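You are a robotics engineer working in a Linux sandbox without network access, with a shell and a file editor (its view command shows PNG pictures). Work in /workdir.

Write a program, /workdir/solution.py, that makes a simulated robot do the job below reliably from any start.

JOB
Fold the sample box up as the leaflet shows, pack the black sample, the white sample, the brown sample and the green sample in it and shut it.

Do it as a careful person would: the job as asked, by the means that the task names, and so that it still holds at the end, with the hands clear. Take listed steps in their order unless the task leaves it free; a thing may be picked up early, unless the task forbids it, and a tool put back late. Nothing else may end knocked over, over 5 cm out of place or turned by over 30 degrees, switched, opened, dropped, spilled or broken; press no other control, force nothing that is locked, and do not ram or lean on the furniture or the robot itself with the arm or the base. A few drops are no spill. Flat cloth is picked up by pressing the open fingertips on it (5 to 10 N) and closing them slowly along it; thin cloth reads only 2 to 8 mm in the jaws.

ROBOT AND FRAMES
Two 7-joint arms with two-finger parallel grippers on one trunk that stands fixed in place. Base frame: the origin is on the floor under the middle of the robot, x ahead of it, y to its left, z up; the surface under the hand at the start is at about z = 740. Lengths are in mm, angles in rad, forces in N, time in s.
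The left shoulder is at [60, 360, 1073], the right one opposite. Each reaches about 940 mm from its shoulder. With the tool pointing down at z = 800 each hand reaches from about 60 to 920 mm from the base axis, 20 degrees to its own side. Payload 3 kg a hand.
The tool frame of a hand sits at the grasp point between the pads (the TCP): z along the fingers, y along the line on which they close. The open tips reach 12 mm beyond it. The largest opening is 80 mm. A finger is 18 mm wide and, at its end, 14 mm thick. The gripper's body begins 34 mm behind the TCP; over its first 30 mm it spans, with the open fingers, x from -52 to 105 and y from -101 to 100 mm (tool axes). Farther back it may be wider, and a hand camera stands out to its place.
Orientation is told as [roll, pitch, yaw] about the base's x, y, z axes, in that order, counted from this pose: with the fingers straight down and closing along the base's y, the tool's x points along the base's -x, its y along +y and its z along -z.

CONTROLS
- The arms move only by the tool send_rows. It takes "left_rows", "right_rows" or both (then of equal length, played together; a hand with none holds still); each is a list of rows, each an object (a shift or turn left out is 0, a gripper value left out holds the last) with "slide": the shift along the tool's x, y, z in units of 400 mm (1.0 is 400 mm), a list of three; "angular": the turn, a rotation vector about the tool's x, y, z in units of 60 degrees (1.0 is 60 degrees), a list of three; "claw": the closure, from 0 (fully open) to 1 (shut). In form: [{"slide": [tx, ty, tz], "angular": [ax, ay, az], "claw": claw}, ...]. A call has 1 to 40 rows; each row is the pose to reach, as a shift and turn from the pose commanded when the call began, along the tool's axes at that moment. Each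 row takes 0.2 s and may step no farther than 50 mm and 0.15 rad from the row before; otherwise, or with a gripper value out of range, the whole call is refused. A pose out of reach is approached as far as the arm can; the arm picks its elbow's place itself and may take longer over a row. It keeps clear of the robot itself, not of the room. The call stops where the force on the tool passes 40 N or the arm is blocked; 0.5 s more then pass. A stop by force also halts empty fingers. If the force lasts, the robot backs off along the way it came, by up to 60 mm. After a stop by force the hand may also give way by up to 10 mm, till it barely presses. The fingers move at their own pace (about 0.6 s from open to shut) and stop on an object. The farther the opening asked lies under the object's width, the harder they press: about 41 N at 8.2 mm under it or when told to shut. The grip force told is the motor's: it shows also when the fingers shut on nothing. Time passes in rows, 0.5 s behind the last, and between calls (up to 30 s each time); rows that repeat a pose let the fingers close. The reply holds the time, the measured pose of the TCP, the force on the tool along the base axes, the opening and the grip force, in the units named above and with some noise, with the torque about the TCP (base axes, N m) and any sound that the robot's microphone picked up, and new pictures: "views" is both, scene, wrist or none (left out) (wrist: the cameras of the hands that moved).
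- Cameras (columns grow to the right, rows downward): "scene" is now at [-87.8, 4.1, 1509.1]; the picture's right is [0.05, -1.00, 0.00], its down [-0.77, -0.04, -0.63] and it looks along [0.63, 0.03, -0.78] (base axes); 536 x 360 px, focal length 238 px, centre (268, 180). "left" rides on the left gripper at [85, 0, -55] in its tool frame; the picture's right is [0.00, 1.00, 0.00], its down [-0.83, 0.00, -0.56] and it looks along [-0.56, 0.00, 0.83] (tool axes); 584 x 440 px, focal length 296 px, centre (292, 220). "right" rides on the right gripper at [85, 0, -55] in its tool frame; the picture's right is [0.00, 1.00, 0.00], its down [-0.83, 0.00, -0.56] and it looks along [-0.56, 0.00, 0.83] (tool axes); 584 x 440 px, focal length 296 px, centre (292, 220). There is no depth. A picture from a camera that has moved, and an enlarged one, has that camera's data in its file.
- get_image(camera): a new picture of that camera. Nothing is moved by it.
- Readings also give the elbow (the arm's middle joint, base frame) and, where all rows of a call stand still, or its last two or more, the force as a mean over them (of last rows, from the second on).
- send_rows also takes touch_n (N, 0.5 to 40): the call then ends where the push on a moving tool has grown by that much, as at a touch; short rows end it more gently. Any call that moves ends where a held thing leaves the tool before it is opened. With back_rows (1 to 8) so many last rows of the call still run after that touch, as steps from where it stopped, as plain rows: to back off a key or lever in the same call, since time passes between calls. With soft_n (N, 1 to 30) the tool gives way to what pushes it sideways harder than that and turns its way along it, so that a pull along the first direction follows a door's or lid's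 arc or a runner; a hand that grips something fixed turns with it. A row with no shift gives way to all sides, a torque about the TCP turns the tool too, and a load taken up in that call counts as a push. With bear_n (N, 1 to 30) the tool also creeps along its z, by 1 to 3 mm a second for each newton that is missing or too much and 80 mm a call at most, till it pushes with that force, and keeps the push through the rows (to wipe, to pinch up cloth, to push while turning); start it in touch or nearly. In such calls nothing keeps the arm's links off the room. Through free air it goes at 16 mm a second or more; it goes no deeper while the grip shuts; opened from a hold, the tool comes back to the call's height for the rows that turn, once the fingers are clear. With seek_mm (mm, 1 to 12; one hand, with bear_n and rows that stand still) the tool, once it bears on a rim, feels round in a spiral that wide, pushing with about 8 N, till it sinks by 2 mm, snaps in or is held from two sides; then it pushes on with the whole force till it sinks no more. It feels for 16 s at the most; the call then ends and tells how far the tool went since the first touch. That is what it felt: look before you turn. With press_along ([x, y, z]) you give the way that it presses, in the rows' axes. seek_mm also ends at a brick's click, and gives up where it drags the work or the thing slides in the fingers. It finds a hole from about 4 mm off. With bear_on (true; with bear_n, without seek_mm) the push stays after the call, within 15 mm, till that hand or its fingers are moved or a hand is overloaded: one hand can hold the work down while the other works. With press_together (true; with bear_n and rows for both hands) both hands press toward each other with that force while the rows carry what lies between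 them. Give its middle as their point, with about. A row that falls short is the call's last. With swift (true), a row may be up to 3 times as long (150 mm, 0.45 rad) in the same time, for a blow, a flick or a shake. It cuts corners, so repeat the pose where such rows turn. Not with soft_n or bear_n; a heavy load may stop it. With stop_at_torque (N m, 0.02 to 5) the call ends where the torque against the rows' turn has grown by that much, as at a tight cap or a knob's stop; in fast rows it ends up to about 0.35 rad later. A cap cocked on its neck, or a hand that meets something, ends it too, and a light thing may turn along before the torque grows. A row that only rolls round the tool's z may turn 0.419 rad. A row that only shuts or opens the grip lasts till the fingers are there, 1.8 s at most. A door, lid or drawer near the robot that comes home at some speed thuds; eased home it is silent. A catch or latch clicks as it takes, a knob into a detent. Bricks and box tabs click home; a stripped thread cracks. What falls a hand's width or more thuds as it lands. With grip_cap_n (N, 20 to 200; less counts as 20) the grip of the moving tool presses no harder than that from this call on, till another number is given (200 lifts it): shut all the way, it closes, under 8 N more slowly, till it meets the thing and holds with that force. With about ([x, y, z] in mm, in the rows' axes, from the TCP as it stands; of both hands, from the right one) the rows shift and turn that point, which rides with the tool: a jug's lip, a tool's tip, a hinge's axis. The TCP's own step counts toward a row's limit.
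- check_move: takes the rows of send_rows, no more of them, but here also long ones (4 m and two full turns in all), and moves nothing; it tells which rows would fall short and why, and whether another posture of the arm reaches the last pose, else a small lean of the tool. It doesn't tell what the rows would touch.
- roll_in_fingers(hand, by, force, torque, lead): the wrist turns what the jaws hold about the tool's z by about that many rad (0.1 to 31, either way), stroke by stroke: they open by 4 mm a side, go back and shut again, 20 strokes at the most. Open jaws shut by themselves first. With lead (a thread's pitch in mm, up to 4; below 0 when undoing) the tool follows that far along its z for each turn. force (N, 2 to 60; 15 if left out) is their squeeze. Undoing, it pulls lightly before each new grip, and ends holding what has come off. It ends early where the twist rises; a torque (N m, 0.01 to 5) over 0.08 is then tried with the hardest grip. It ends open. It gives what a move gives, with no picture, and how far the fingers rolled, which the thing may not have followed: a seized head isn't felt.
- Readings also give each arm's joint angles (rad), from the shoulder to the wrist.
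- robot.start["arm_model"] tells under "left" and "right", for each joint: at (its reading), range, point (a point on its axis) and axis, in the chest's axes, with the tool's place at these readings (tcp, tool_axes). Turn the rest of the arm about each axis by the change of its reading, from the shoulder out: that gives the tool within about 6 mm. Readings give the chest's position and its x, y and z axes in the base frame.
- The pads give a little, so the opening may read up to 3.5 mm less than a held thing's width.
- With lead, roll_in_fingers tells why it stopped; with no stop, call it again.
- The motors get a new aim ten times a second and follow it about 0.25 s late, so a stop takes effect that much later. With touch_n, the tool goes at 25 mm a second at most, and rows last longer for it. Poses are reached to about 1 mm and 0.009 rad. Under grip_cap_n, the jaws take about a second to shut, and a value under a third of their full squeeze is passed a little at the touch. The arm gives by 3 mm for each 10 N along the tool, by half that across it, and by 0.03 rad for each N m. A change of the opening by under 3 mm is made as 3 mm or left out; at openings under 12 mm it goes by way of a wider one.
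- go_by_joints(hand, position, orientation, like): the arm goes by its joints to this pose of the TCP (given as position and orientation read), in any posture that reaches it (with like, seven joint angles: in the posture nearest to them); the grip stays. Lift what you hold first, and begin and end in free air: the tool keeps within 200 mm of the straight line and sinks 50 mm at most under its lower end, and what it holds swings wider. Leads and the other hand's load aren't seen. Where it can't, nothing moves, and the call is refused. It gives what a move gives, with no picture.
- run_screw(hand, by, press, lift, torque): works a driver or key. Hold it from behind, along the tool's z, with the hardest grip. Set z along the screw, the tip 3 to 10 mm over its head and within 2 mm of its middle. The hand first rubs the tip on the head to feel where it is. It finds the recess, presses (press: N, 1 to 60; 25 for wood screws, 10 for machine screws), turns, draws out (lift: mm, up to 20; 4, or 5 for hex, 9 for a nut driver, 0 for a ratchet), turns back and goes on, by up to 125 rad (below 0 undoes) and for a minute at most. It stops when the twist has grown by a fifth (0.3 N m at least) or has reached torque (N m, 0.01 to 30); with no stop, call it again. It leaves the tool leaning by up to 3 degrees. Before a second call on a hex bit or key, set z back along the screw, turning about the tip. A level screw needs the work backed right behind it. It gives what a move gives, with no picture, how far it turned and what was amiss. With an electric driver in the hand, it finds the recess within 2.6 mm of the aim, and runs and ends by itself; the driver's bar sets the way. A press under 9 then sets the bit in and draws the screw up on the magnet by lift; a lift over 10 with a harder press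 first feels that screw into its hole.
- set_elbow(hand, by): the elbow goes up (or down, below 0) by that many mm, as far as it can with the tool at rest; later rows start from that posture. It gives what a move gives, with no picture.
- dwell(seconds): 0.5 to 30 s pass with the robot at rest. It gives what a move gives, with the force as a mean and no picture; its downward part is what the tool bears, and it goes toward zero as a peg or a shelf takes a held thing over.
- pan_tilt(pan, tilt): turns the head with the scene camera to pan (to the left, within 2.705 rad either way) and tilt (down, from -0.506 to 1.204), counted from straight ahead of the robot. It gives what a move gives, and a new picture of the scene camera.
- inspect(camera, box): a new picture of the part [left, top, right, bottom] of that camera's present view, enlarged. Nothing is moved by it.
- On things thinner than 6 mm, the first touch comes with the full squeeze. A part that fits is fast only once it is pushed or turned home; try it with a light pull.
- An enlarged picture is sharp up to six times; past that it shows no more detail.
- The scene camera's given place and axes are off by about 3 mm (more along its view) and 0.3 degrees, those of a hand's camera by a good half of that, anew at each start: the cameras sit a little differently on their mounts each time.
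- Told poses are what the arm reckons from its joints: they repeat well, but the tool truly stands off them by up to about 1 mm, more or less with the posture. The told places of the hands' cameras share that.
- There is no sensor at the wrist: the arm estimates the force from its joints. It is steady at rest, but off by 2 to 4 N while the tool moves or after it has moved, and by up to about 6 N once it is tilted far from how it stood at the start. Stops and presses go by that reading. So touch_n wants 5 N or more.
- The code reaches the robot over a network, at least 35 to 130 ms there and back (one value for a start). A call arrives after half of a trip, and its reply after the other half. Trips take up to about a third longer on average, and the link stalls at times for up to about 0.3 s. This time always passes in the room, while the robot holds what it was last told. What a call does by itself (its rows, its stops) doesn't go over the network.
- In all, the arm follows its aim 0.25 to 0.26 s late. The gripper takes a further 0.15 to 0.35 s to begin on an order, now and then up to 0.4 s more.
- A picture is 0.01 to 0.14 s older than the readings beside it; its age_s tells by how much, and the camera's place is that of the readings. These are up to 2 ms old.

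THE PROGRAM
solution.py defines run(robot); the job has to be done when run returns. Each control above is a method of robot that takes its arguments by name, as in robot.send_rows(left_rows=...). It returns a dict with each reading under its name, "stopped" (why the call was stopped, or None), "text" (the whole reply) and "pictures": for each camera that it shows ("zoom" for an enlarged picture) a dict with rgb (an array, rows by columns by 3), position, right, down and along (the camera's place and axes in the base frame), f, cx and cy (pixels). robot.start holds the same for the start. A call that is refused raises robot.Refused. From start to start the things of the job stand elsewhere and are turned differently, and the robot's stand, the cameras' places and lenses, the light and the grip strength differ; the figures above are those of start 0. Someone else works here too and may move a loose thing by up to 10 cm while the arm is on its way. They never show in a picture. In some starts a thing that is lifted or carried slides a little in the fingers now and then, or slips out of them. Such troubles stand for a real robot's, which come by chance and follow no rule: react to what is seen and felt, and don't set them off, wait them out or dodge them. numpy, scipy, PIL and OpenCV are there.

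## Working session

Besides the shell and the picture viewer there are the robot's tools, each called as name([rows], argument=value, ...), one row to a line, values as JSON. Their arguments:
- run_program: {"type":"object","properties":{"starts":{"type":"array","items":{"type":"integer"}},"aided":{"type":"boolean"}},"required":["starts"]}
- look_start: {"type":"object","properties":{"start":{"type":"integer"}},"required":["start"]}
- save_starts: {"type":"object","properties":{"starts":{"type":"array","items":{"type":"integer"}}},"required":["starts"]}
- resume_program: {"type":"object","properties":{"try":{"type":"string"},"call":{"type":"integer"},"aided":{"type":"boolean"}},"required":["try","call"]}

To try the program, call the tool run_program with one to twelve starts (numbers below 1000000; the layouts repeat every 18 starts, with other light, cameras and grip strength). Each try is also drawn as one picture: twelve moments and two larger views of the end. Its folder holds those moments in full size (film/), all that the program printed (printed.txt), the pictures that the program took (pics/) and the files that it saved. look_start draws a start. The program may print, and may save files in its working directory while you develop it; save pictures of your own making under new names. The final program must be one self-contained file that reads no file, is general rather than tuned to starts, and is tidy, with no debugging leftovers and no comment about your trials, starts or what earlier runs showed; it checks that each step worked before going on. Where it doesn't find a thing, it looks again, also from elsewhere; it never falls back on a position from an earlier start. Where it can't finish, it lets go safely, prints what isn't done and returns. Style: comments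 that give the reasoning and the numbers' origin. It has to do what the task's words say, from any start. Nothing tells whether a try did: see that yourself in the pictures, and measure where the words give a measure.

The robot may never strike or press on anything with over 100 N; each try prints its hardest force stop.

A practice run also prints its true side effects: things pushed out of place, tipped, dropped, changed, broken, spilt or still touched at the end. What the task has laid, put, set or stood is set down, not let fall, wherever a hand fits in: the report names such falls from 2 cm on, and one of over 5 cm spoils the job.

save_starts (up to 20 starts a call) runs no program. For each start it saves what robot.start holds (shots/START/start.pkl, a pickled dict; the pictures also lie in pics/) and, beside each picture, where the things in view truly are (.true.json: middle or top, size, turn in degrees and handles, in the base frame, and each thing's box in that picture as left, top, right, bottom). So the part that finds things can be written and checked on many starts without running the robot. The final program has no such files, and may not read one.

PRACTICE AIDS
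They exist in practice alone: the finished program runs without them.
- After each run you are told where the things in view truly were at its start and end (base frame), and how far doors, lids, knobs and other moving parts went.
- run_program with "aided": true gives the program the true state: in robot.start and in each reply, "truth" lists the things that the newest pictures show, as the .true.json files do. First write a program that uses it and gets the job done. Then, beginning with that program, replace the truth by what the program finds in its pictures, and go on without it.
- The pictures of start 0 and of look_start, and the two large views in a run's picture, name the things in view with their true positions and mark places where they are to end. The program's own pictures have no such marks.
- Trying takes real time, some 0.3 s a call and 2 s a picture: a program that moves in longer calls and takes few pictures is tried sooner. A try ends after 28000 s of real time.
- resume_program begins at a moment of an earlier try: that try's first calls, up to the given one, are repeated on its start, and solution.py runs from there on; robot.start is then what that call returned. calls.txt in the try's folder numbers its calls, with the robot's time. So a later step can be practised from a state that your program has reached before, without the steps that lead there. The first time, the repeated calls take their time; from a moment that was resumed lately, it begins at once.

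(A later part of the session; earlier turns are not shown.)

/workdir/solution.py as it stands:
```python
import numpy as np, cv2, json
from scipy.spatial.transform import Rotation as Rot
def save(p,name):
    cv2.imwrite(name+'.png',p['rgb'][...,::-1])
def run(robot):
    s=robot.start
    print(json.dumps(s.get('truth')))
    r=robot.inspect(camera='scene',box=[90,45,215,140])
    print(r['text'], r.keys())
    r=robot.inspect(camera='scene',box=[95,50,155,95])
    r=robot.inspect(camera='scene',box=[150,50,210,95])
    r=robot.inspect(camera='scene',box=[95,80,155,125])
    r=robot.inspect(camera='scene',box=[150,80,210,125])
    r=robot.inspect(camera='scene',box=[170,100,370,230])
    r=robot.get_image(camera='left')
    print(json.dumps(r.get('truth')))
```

run_program(starts=[7], aided=true)

```text
start 7: the program ran to its end; ended at 1 s after 7 calls; force stops 0; side effects: none; picture: runs/003_start7/film.png
truly, at the start (base frame, mm): sample box middle [602.0, 211.0, 741.0], turned -92.0 degrees; sample middle [648.0, -4.0, 762.0], turned 128.0 degrees; sample box inside top [604.0, 211.0, 743.0], turned -92.0 degrees; sample middle [584.0, -49.0, 762.0], turned 121.0 degrees; sample middle [520.0, -93.0, 762.0], turned 123.0 degrees; sample middle [456.0, -138.0, 762.0], turned 130.0 degrees; sample box front wall middle [499.0, 214.0, 741.0], turned to -0.0 degrees (shut 90.0, open 0.0); sample box left side middle [606.0, 334.0, 741.0], turned to 0.0 degrees (shut 90.0, open 0.0); sample box wall top middle [474.0, 215.0, 741.0], turned to -0.0 degrees (shut 90.0, open 0.0); sample box left front ear middle [501.0, 337.0, 741.0], turned to -0.0 degrees (shut 90.0, open 0.0); sample box back wall middle [705.0, 207.0, 741.0],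 turned to -0.0 degrees (shut 90.0, open 0.0); sample box inner wall middle [450.0, 216.0, 741.0], turned to 0.0 degrees (shut 90.0, open 0.0); sample box right side middle [598.0, 88.0, 741.0], turned to 0.0 degrees (shut 90.0, open 0.0); sample box left back ear middle [709.0, 330.0, 741.0], turned to 0.0 degrees (shut 90.0, open 0.0); sample board middle [552.0, -71.0, 746.0], turned 125.0 degrees; sample box right front ear middle [493.0, 91.0, 741.0], turned to -0.0 degrees (shut 90.0, open 0.0)
truly, at the end (base frame, mm): sample box middle [602.0, 211.0, 741.0], turned -92.0 degrees; sample middle [648.0, -4.0, 762.0], turned 128.0 degrees; sample box inside top [604.0, 211.0, 743.0], turned -92.0 degrees; sample middle [584.0, -49.0, 762.0], turned 121.0 degrees; sample middle [520.0, -93.0, 762.0], turned 123.0 degrees; sample middle [456.0, -138.0, 762.0], turned 130.0 degrees; sample box front wall middle [499.0, 214.0, 741.0], turned to -0.0 degrees (shut 90.0, open 0.0); sample box left side middle [606.0, 334.0, 741.0], turned to 0.0 degrees (shut 90.0, open 0.0); sample box wall top middle [474.0, 215.0, 741.0], turned to -0.0 degrees (shut 90.0, open 0.0); sample box left front ear middle [501.0, 337.0, 741.0], turned to -0.0 degrees (shut 90.0, open 0.0); sample box back wall middle [705.0, 207.0, 741.0], turned to -0.0 degrees (shut 90.0, open 0.0); sample box inner wall middle [450.0, 216.0, 741.0], turned to 0.0 degrees (shut 90.0, open 0.0); sample box right side middle [598.0, 88.0, 741.0], turned to 0.0 degrees (shut 90.0, open 0.0); sample box left back ear middle [709.0, 330.0, 741.0], turned to 0.0 degrees (shut 90.0, open 0.0); sample board middle [552.0, -71.0, 746.0], turned 125.0 degrees; sample box right front ear middle [493.0, 91.0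, 741.0], turned to -0.0 degrees (shut 90.0, open 0.0)
truly, parts that move: sample box front wall turns from 90 (shut) to 0 (open) degrees: -0 at the start, -0 to -0 on the way, -0 at the end; sample box left side turns from 90 (shut) to 0 (open) degrees: 0 at the start, 0 to 0 on the way, 0 at the end; sample box wall top turns from 90 (shut) to 0 (open) degrees: -0 at the start, -0 to -0 on the way, -0 at the end; sample box left front ear turns from 90 (shut) to 0 (open) degrees: -0 at the start, -0 to -0 on the way, -0 at the end; sample box back wall turns from 90 (shut) to 0 (open) degrees: -0 at the start, -0 to -0 on the way, -0 at the end; sample box inner wall turns from 90 (shut) to 0 (open) degrees: 0 at the start, 0 to 0 on the way, 0 at the end; sample box right side turns from 90 (shut) to 0 (open) degrees: 0 at the start, 0 to 0 on the way, 0 at the end; sample box left back ear turns from 90 (shut) to 0 (open) degrees: 0 at the start, 0 to 0 on the way, 0 at the end
: 128.0, "tilt": 0, "foot_top_z": [752.0, 772.0]}, {"name": "sample box inside", "top": [604.0, 211.0, 743.0], "size": [176.0, 126.0], "yaw": -92.0}, {"name": "sample", "centre": [584.0, -49.0, 762.0], "size": [70.0, 45.0, 20.0], "yaw": 121.0, "tilt": 0, "foot_top_z": [752.0, 772.0]}, {"name": "sample", "centre": [520.0, -93.0, 762.0], "size": [70.0, 45.0, 20.0], "yaw": 123.0, "tilt": 0, "foot_top_z": [752.0, 772.0]}, {"name": "sample", "centre": [456.0, -138.0, 762.0], "size": [70.0, 45.0, 20.0], "yaw": 130.0, "tilt": 0, "foot_top_z": [752.0, 772.0]}, {"name": "sample box front wall", "centre": [499.0, 214.0, 741.0], "moves": "turns", "axis": [0.03, 1.0, 0.0], "pivot": [521.0, 213.0, 741.0], "now": -0.0, "shut_open": [90.0, 0.0]}, {"name": "sample box left side", "centre": [606.0, 334.0,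 741.0], "moves": "turns", "axis": [1.0, -0.03, 0.0], "pivot": [605.0, 312.0, 741.0], "now": 0.0, "shut_open": [90.0, 0.0]}, {"name": "sample box wall top", "centre": [474.0, 215.0, 741.0], "moves": "turns", "axis": [0.03, 1.0, 0.0], "pivot": [478.0, 215.0, 741.0], "now": -0.0, "shut_open": [90.0, 0.0]}, {"name": "sample box left front ear", "centre": [501.0, 337.0, 741.0], "handles": [[480.0, 329.0, 741.0]], "moves": "turns", "axis": [0.03, 1.0, 0.0], "pivot": [528.0, 337.0, 741.0], "now": -0.0, "shut_open": [90.0, 0.0]}, {"name": "sample box back wall", "centre": [705.0, 207.0, 741.0], "moves": "turns", "axis": [-0.03, -1.0, 0.0], "pivot": [684.0, 208.0, 741.0], "now": -0.0, "shut_open": [90.0, 0.0]}, {"name": "sample box inner wall", "centre": [450.0, 216.0, 741.0], "handles": [[437.0, 216.0, 741.0]], "moves": "turns", "axis": [0.03, 1.0, 0.0], "pivot": [471.0, 215.0, 741.0], "now": 0.0, "shut_open": [90.0, 0.0]}, {"name": "sample box right side", "centre": [598.0, 88.0, 741.0], "moves": "turns", "axis": [-1.0, 0.03, 0.0], "pivot": [599.0, 109.0, 741.0], "now": 0.0, "shut_open": [90.0, 0.0]}, {"name": "sample box left back ear", "centre": [709.0, 330.0, 741.0], "handles": [[727.0, 321.0, 741.0]], "moves": "turns", "axis": [-0.03, -1.0, 0.0], "pivot": [684.0, 332.0, 741.0], "now": 0.0, "shut_open": [90.0, 0.0]}, {"name": "sample board", "centre": [552.0, -71.0, 746.0], "size": [100.0, 310.0, 12.0], "yaw": 125.0, "tilt": 0, "foot_top_z": [740.0, 752.0]}, {"name": "sample box right front ear", "centre": [493.0, 91.0, 741.0], "handles": [[472.0, 96.0, 741.0]], "moves": "turns", "axis": [0.03, 1.0, 0.0], "pivot": [520.0, 90.0, 741.0], "now": -0.0, "shut_open": [90.0, 0.0]}]
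```

```bash
cd /workdir; ls -R runs/003_start7; cat runs/003_start7/calls.txt; cat runs/003_start7/pics/001*.json; python3 -c "
import cv2,glob
for f in sorted(glob.glob('runs/003_start7/pics/*.png')): print(f,cv2.imread(f).shape)"
```

```text
runs/003_start7:
calls.txt
film
film.png
pics
printed.txt
solution.py

runs/003_start7/film:
00_0s.png
01_0s.png
02_0s.png
03_0s.png
04_0s.png
05_0s.png
06_1s.png
07_1s.png
08_1s.png
09_1s.png
10_1s.png
11_1s.png

runs/003_start7/pics:
000_left.json
000_left.png
000_right.json
000_right.png
000_scene.json
000_scene.png
001_zoom.json
001_zoom.png
002_zoom.json
002_zoom.png
003_zoom.json
003_zoom.png
004_zoom.json
004_zoom.png
005_zoom.json
005_zoom.png
006_zoom.json
006_zoom.png
007_left.json
007_left.png
1 0.1 s inspect
2 0.3 s inspect
3 0.4 s inspect
4 0.6 s inspect
5 0.7 s inspect
6 0.9 s inspect
7 1.0 s get_image
{"position": [-88.4, 12.0, 1509.5], "right": [0.1573, -0.9876, 0.0], "down": [-0.7622, -0.1214, -0.6358], "along": [0.6279, 0.1, -0.7718], "f": 1043.3, "cx": 705.7, "cy": 511.6, "age_s": 0.032}runs/003_start7/pics/000_left.png (440, 584, 3)
runs/003_start7/pics/000_right.png (440, 584, 3)
runs/003_start7/pics/000_scene.png (360, 536, 3)
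runs/003_start7/pics/001_zoom.png (360, 536, 3)
runs/003_start7/pics/002_zoom.png (360, 536, 3)
runs/003_start7/pics/003_zoom.png (360, 536, 3)
runs/003_start7/pics/004_zoom.png (360, 536, 3)
runs/003_start7/pics/005_zoom.png (360, 536, 3)
runs/003_start7/pics/006_zoom.png (360, 536, 3)
runs/003_start7/pics/007_left.png (440, 584, 3)
```

```bash
cd /workdir; python3 -c "
import cv2,numpy as np
d='runs/003_start7/pics/'
I=[cv2.imread(d+'%03d_zoom.png'%i) for i in range(1,7)]
g=np.vstack([np.hstack(I[1:3]),np.hstack(I[3:5]),np.hstack([I[0],I[5]])])
cv2.imwrite('pics/a.png',cv2.resize(g,None,fx=1.4,fy=1.4,interpolation=cv2.INTER_CUBIC))"
```

```text
(no output)
```

View /workdir/pics/a.png

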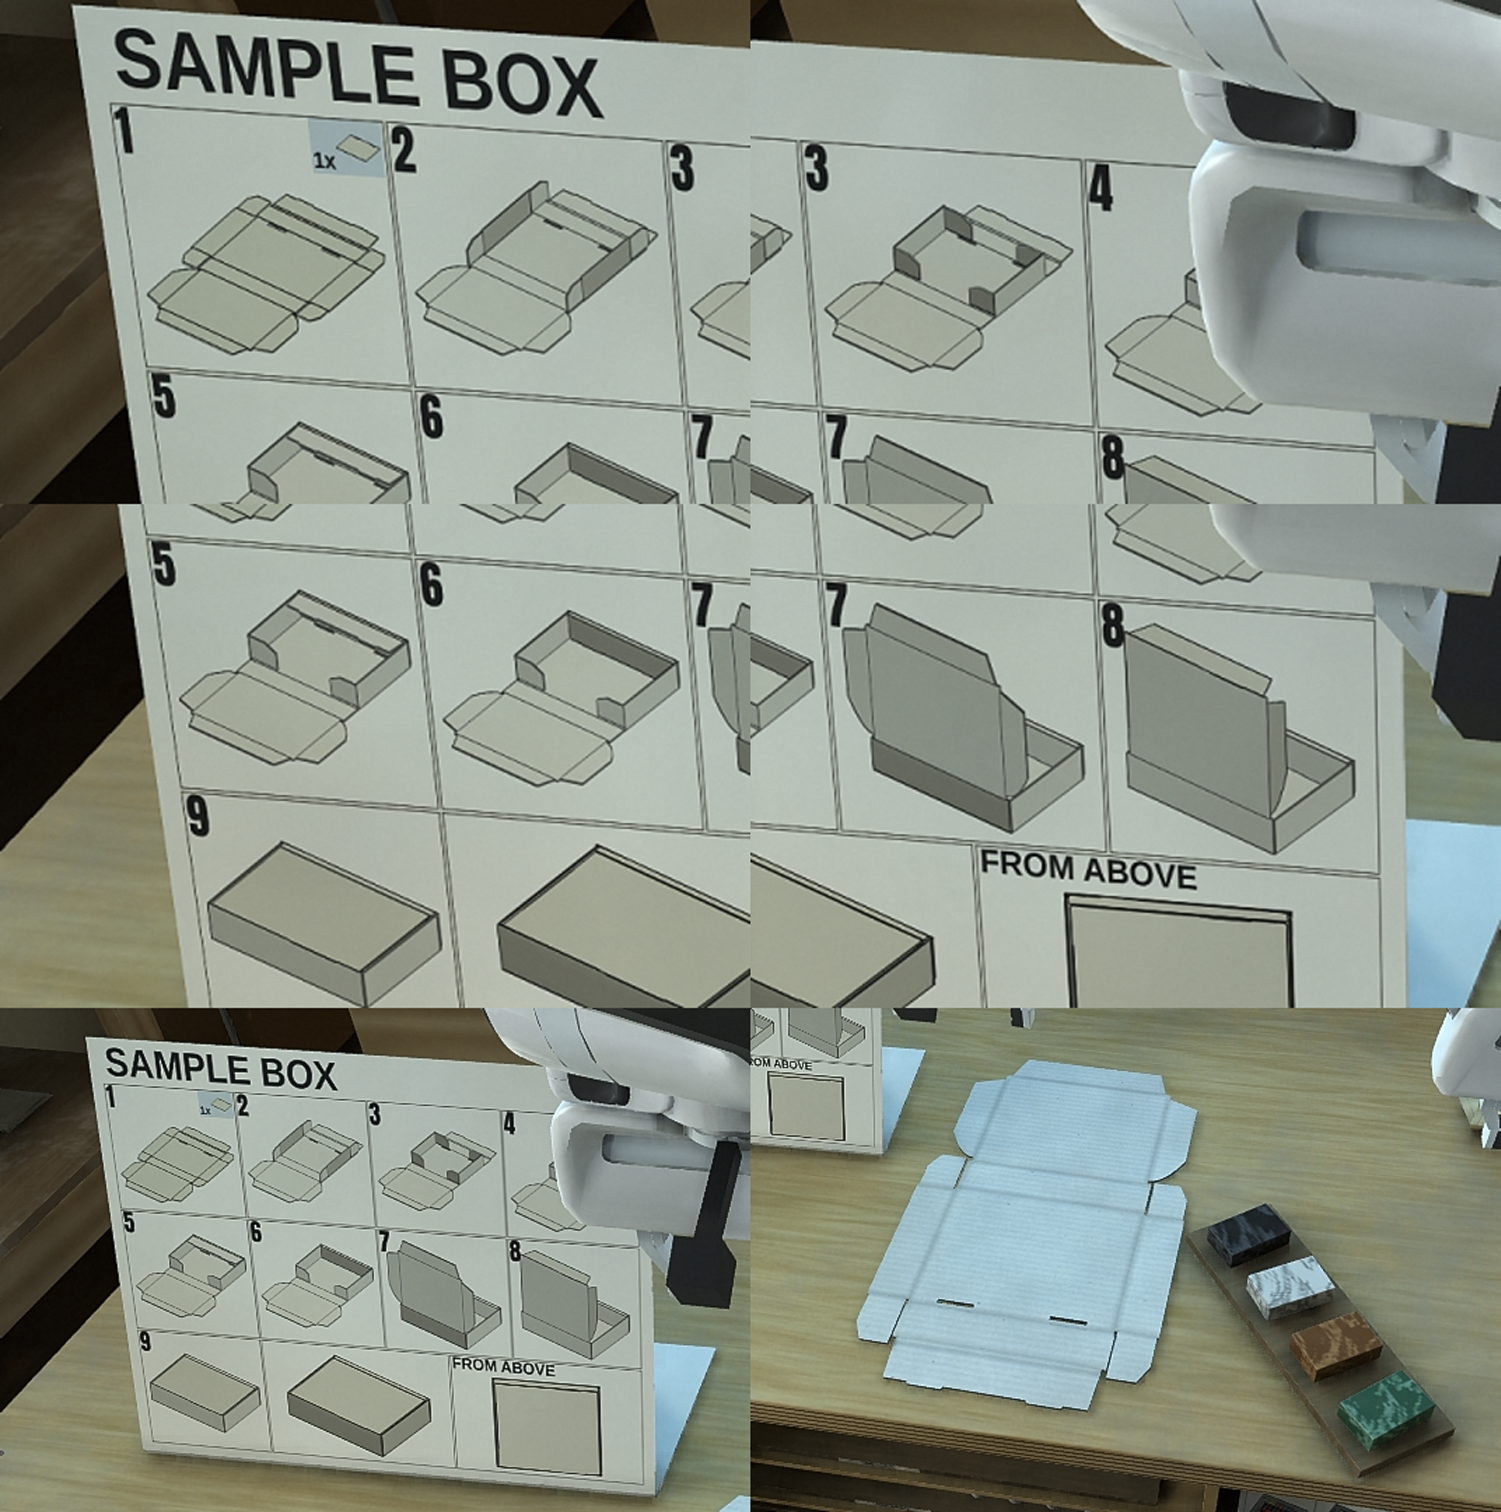

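```bash
mkdir -p /workdir/dev; cd /workdir/dev; cat > lib.py <<'E'
import numpy as np, cv2, json, math
from scipy.spatial.transform import Rotation as Rot, Slerp
np.set_printoptions(precision=1,suppress=True,linewidth=150)
R0=np.diag([-1.,1,-1])
rad=math.radians
def Rz(d): return Rot.from_euler('z',d,degrees=True).as_matrix()
def Rx(d): return Rot.from_euler('x',d,degrees=True).as_matrix()
def Ry(d): return Rot.from_euler('y',d,degrees=True).as_matrix()
def V(*a): return np.array(a,float)
class Bot:
    def __init__(s,robot):
        s.r=robot; s.last=robot.start; s.cmd={}; s.gap={}
        for h in('left','right'):
            s.sync(h); s.gap[h]=s.last[h+'_gripper_width']
        s.truth=robot.start.get('truth')
    def meas(s,h):
        return np.array(s.last[h+'_position'],float), Rot.from_euler('xyz',s.last[h+'_orientation']).as_matrix()@R0
    def sync(s,h): s.cmd[h]=s.meas(h)
    def F(s,h): return np.array(s.last[h+'_ft_force'])
    def rows(s,h,poses):
        p0,Q0=s.cmd[h]; out=[]
        for p,R,g in poses:
            d={'slide':(Q0.T@(p-p0)/400).tolist(),'angular':(Rot.from_matrix(Q0.T@R).as_rotvec()/(np.pi/3)).tolist()}
            if g is not None: d['claw']=float(np.clip(1-g/80,0,1))
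            out.append(d)
        return out
    def go(s,left=None,right=None,v=40,w=0.13,hold=0,**kw):
        """waypoints (p,R[,gap]); both lists have equal length when both given"""
        W={h:x for h,x in(('left',left),('right',right)) if x is not None}
        for h in W:
            if isinstance(W[h],tuple): W[h]=[W[h]]
        n=max(len(x) for x in W.values())
        P={h:[] for h in W}; cur={h:s.cmd[h] for h in W}
        for i in range(n):
            tg={h:W[h][min(i,len(W[h])-1)] for h in W}
            k=1
            for h in W:
                k=max(k,math.ceil(np.linalg.norm(tg[h][0]-cur[h][0])/v-1e-6),math.ceil(Rot.from_matrix(cur[h][1].T@tg[h][1]).magnitude()/w-1e-6))
            for h in W:
                rv=Rot.from_matrix(cur[h][1].T@tg[h][1]).as_rotvec()
                g=tg[h][2] if len(tg[h])>2 else None
                for j in range(1,k+1):
                    P[h].append((cur[h][0]+(tg[h][0]-cur[h][0])*j/k,cur[h][1]@Rot.from_rotvec(rv*j/k).as_matrix(),g))
                cur[h]=tg[h][:2]
        for h in W: P[h]+=[P[h][-1]]*hold
        N=len(next(iter(P.values())))
        for a in range(0,N,40):
            args={h+'_rows':s.rows(h,P[h][a:a+40]) for h in W}
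            s.last=s.r.send_rows(**args,**kw)
            if s.last['stopped'] or 'bear_n' in kw or 'soft_n' in kw:
                if s.last['stopped']: print('STOPPED',s.last['stopped'])
                for h in W: s.sync(h)
                if s.last['stopped']: return s.last
            else:
                for h in W: s.cmd[h]=P[h][a:a+40][-1][:2]
        return s.last
    def look(s,cam,box=None):
        r=s.r.inspect(camera=cam,box=[float(x) for x in box]) if box is not None else s.r.get_image(camera=cam)
        s.truth=r.get('truth'); s.last=r
        return r['pictures']['zoom' if box is not None else cam]
    def zoom(s,cam,pts,pic=None):
        pic=pic or s.r.start['pictures']['scene']
        q=proj(pic,np.array(pts)); H,Wd=pic['rgb'].shape[:2]
        return s.look(cam,[max(0,q[:,0].min()),max(0,q[:,1].min()),min(Wd,q[:,0].max()),min(H,q[:,1].max())])
    def things(s):
        t=s.truth
        if isinstance(t,dict): t=t.get('things',t)
        return t
    def angles(s):
        return {t['name'][11:]:t['now'] for t in s.things() if 'now' in t}
    def box(s):
        t=[t for t in s.things() if t['name']=='sample box'][0]
        return t
def proj(pic,P):
    d=np.asarray(P,float)-np.array(pic['position'])
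    z=d@np.array(pic['along'])
    return np.stack([pic['cx']+pic['f']*(d@np.array(pic['right']))/z,pic['cy']+pic['f']*(d@np.array(pic['down']))/z],-1)
class Frame:
    def __init__(s,x,y,yaw,z=740.): s.o=V(x,y,z); s.yaw=yaw; s.R=Rz(yaw)
    def p(s,*a): return s.o+s.R@np.array(a if len(a)==3 else a[0],float)
    def inv(s,P): return (np.asarray(P)-s.o)@s.R
def tool(z,x):
    z=np.array(z,float); z/=np.linalg.norm(z); x=np.array(x,float); x=x-z*(x@z); x/=np.linalg.norm(x)
    return np.stack([x,np.cross(z,x),z],1)
def box_frame(b):
    t=b.box(); return Frame(t['centre'][0],t['centre'][1],t['yaw'])
E
cat > mk.sh <<'E'
#!/bin/bash
cd /workdir/dev; cat "$@" > ../solution.py; python3 -m py_compile ../solution.py
E
chmod +x mk.sh
cat > e1.py <<'E'
def run(robot):
    b=Bot(robot); B=box_frame(b)
    print(B.o,B.yaw)
    # camera straight down above points
    Rt=B.R@Rz(90)@R0@Ry(34.0)
    cam=V(85,0,-55)
    print(Rt@V(-.56,0,.83))
    for v,hh in ((60,420),(-70,230),(60,230),(210,230)):
        b.go(left=(B.p(0,v,hh)-Rt@cam,Rt))
        print(b.last['text'])
        p=b.look('left'); print(json.dumps(b.truth))
        if hh<300:
            for bx in ([42,100,292,288],[292,100,542,288]):
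                b.look('left',bx)
    # look at the right hand with the left camera
    b.go(left=(V(550,200,950),R0),right=(V(550,-150,900),R0))
    Rl=Rx(-70)@Rz(-90)@R0@Ry(34)
    print(Rl@V(-.56,0,.83))
    b.go(left=(V(550,120,930),Rl))
    print(b.last['text'])
    b.look('left')
    b.go(right=(V(550,-150,900),Rz(90)@R0))
    b.look('left')
    b.go(right=(V(550,-150,900),Rz(90)@R0,0),hold=4)
    b.look('left')
E
./mk.sh lib.py e1.py
```

```text
(no output)
```

run_program(starts=[13], aided=true)

```text
start 13: the program ran to its end; ended at 19 s after 21 calls; force stops 0; side effects: none; picture: runs/004_start13/film.png
truly, at the start (base frame, mm): sample box middle [498.0, 56.0, 741.0], turned -88.0 degrees; sample middle [594.0, -215.0, 762.0], turned 83.0 degrees; sample box inside top [500.0, 56.0, 743.0], turned -88.0 degrees; sample middle [517.0, -201.0, 762.0], turned 76.0 degrees; sample middle [441.0, -187.0, 762.0], turned 78.0 degrees; sample middle [364.0, -173.0, 762.0], turned 85.0 degrees; sample box left back ear middle [595.0, 183.0, 741.0], turned to 0.0 degrees (shut 90.0, open 0.0); sample box left lid wing middle [697.0, 178.0, 741.0], turned to 0.0 degrees (shut 90.0, open 0.0); sample box back wall middle [601.0, 61.0, 741.0], turned to -0.0 degrees (shut 90.0, open 0.0); sample box left side middle [493.0, 179.0, 741.0], turned to 0.0 degrees (shut 90.0, open 0.0); sample box lid middle [699.0, 65.0, 741.0], turned to 0.0 degrees (shut 90.0, open 0.0); sample box lid flap middle [793.0, 69.0, 741.0], turned to 0.0 degrees (shut 90.0, open 0.0); box leaflet middle [757.0, 466.0, 873.0], turned -100.0 degrees; sample box left front ear middle [387.0, 174.0, 741.0], turned to -0.0 degrees (shut 90.0, open 0.0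); sample box right lid wing middle [707.0, -48.0, 741.0], turned to 0.0 degrees (shut 90.0, open 0.0); sample box right back ear middle [606.0, -62.0, 741.0], turned to 0.0 degrees (shut 90.0, open 0.0)
truly, at the end (base frame, mm): sample box middle [498.0, 56.0, 741.0], turned -88.0 degrees; sample middle [594.0, -215.0, 762.0], turned 83.0 degrees; sample box inside top [500.0, 56.0, 743.0], turned -88.0 degrees; sample middle [517.0, -201.0, 762.0], turned 76.0 degrees; sample middle [441.0, -187.0, 762.0], turned 78.0 degrees; sample middle [364.0, -173.0, 762.0], turned 85.0 degrees; sample board middle [479.0, -194.0, 746.0], turned 80.0 degrees; sample box right side middle [503.0, -67.0, 741.0], turned to 0.0 degrees (shut 90.0, open 0.0); sample box right back ear middle [606.0, -62.0, 741.0], turned to 0.0 degrees (shut 90.0, open 0.0); sample box left side middle [493.0, 179.0, 741.0], turned to 0.0 degrees (shut 90.0, open 0.0); sample box front wall middle [395.0, 52.0, 741.0], turned to -0.0 degrees (shut 90.0, open 0.0); sample box left front ear middle [387.0, 174.0, 741.0], turned to -0.0 degrees (shut 90.0, open 0.0); sample box left back ear middle [595.0, 183.0, 741.0], turned to 0.0 degrees (shut 90.0, open 0.0); sample box back wall middle [601.0, 61.0, 741.0], turned to -0.0 degrees (shut 90.0, open 0.0); sample box wall top middle [370.0, 50.0, 741.0], turned to -0.0 degrees (shut 90.0, open 0.0); sample box right front ear middle [398.0, -71.0, 741.0], turned to -0.0 degrees (shut 90.0, open 0.0)
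truly, parts that move: sample box left back ear turns from 90 (shut) to 0 (open) degrees: 0 at the start, 0 to 0 on the way, 0 at the end; sample box left lid wing turns from 90 (shut) to 0 (open) degrees: 0 at the start, 0 to 0 on the way, 0 at the end; sample box back wall turns from 90 (shut) to 0 (open) degrees: -0 at the start, -0 to -0 on the way, -0 at the end; sample box left side turns from 90 (shut) to 0 (open) degrees: 0 at the start, 0 to 0 on the way, 0 at the end; sample box lid turns from 90 (shut) to 0 (open) degrees: 0 at the start, 0 to 0 on the way, 0 at the end; sample box lid flap turns from 90 (shut) to 0 (open) degrees: 0 at the start, 0 to 0 on the way, 0 at the end; sample box left front ear turns from 90 (shut) to 0 (open) degrees: -0 at the start, -0 to -0 on the way, -0 at the end; sample box right lid wing turns from 90 (shut) to 0 (open) degrees: 0 at the start, 0 to 0 on the way, 0 at the end
open": [90.0, 0.0]}, {"name": "sample box lid flap", "centre": [793.0, 69.0, 741.0], "handles": [[802.0, 69.0, 741.0]], "moves": "turns", "axis": [0.04, -1.0, 0.0], "pivot": [775.0, 68.0, 741.0], "now": 0.0, "shut_open": [90.0, 0.0]}, {"name": "sample box right lid wing", "centre": [707.0, -48.0, 741.0], "handles": [[717.0, -59.0, 741.0]], "moves": "turns", "axis": [-1.0, -0.04, 0.0], "pivot": [703.0, -32.0, 741.0], "now": 0.0, "shut_open": [90.0, 0.0]}, {"name": "sample box left lid wing", "centre": [697.0, 178.0, 741.0], "handles": [[706.0, 189.0, 741.0]], "moves": "turns", "axis": [1.0, 0.04, 0.0], "pivot": [695.0, 162.0, 741.0], "now": 0.0, "shut_open": [90.0, 0.0]}, {"name": "sample box right back ear", "centre": [606.0, -62.0, 741.0], "handles": [[624.0, -57.0, 741.0]], "moves": "turns", "axis": [0.04, -1.0, 0.0], "pivot": [581.0, -64.0, 741.0],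 "now": 0.0, "shut_open": [90.0, 0.0]}, {"name": "sample box left back ear", "centre": [595.0, 183.0, 741.0], "handles": [[614.0, 175.0, 741.0]], "moves": "turns", "axis": [0.04, -1.0, 0.0], "pivot": [571.0, 183.0, 741.0], "now": 0.0, "shut_open": [90.0, 0.0]}, {"name": "sample box right side", "centre": [503.0, -67.0, 741.0], "moves": "turns", "axis": [-1.0, -0.04, 0.0], "pivot": [502.0, -45.0, 741.0], "now": 0.0, "shut_open": [90.0, 0.0]}, {"name": "sample box left side", "centre": [493.0, 179.0, 741.0], "moves": "turns", "axis": [1.0, 0.04, 0.0], "pivot": [494.0, 157.0, 741.0], "now": 0.0, "shut_open": [90.0, 0.0]}, {"name": "sample box front wall", "centre": [395.0, 52.0, 741.0], "moves": "turns", "axis": [-0.04, 1.0, 0.0], "pivot": [416.0, 53.0, 741.0], "now": -0.0, "shut_open": [90.0, 0.0]}]
[ 0.  -0.9 -0.3]
t: 13.4
left_position: [485.2, 117.7, 930.0]
left_orientation: [0.007, -0.632, -1.58]
left_ft_force: [0.4, 0.9, 0.7]
left_ft_torque: [0.2, -0.06, -0.12]
left_gripper_width: 80.0
left_finger_force: 0.1
left_joint angles: [0.408, 0.026, 0.01, 2.498, 1.101, 0.648, -2.079]
left_elbow: [142.9, 323.1, 1387.1]
right_position: [549.9, -149.6, 900.5]
right_orientation: [0.0, 0.002, 0.0]
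right_ft_force: [1.6, -1.0, -1.8]
right_ft_torque: [0.16, 0.09, 0.01]
right_gripper_width: 80.0
right_finger_force: 0.0
right_joint angles: [0.161, 0.222, 0.243, 2.278, -0.087, 0.651, 0.466]
right_elbow: [203.1, -317.0, 1364.1]
left joints allow a turn about the tool's z of: [1.571, -4.014]
chest position: [-0.0, 0.2, 1073.0]
chest axes: [[1.0, 0.0, 0.0], [0.0, 1.0, -0.0001], [0.0, 0.0001, 1.0]]
head pan, tilt: [0.047, 0.956]
```

```bash
cd /workdir; ls runs/004_start13/pics/*.png; cat > dev/mont.py <<'E'
import sys,cv2,numpy as np,glob,os
# usage: mont.py rundir cols scale idx...
d=sys.argv[1]; cols=int(sys.argv[2]); sc=float(sys.argv[3])
if not os.path.isdir(d): d=sorted(glob.glob('/workdir/runs/%s*'%d))[-1] if d!='last' else sorted(glob.glob('/workdir/runs/*'))[-1]
fs=sorted(f for f in glob.glob(d+'/pics/*.png') if not os.path.basename(f).startswith('000'))
if len(sys.argv)>4:
    sel=[]
    for a in sys.argv[4:]:
        if ':' in a:
            i,j=a.split(':'); sel+=fs[int(i or 0):int(j) if j else None]
        else: sel.append(fs[int(a)])
    fs=sel
I=[]
for f in fs:
    im=cv2.imread(f); c=np.zeros((440,584,3),np.uint8); c[:im.shape[0],:im.shape[1]]=im[:440,:584]
    cv2.putText(c,os.path.basename(f)[:-4],(5,18),0,0.6,(0,255,255),2); I.append(c)
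if all(cv2.imread(f).shape[0]==360 for f in fs): I=[c[:360,:536] for c in I]
while len(I)%cols: I.append(np.zeros_like(I[0]))
g=np.vstack([np.hstack(I[i:i+cols]) for i in range(0,len(I),cols)])
cv2.imwrite('/workdir/pics/a.png',cv2.resize(g,None,fx=sc,fy=sc,interpolation=cv2.INTER_AREA if sc<1 else cv2.INTER_CUBIC))
print(d,len(fs))
E
python3 dev/mont.py last 3 1
```

```text
runs/004_start13/pics/000_left.png
runs/004_start13/pics/000_right.png
runs/004_start13/pics/000_scene.png
runs/004_start13/pics/002_left.png
runs/004_start13/pics/004_left.png
runs/004_start13/pics/005_zoom.png
runs/004_start13/pics/006_zoom.png
runs/004_start13/pics/009_left.png
runs/004_start13/pics/010_zoom.png
runs/004_start13/pics/011_zoom.png
runs/004_start13/pics/013_left.png
runs/004_start13/pics/014_zoom.png
runs/004_start13/pics/015_zoom.png
runs/004_start13/pics/019_left.png
runs/004_start13/pics/021_left.png
runs/004_start13/pics/024_left.png
/workdir/runs/004_start13 13
```

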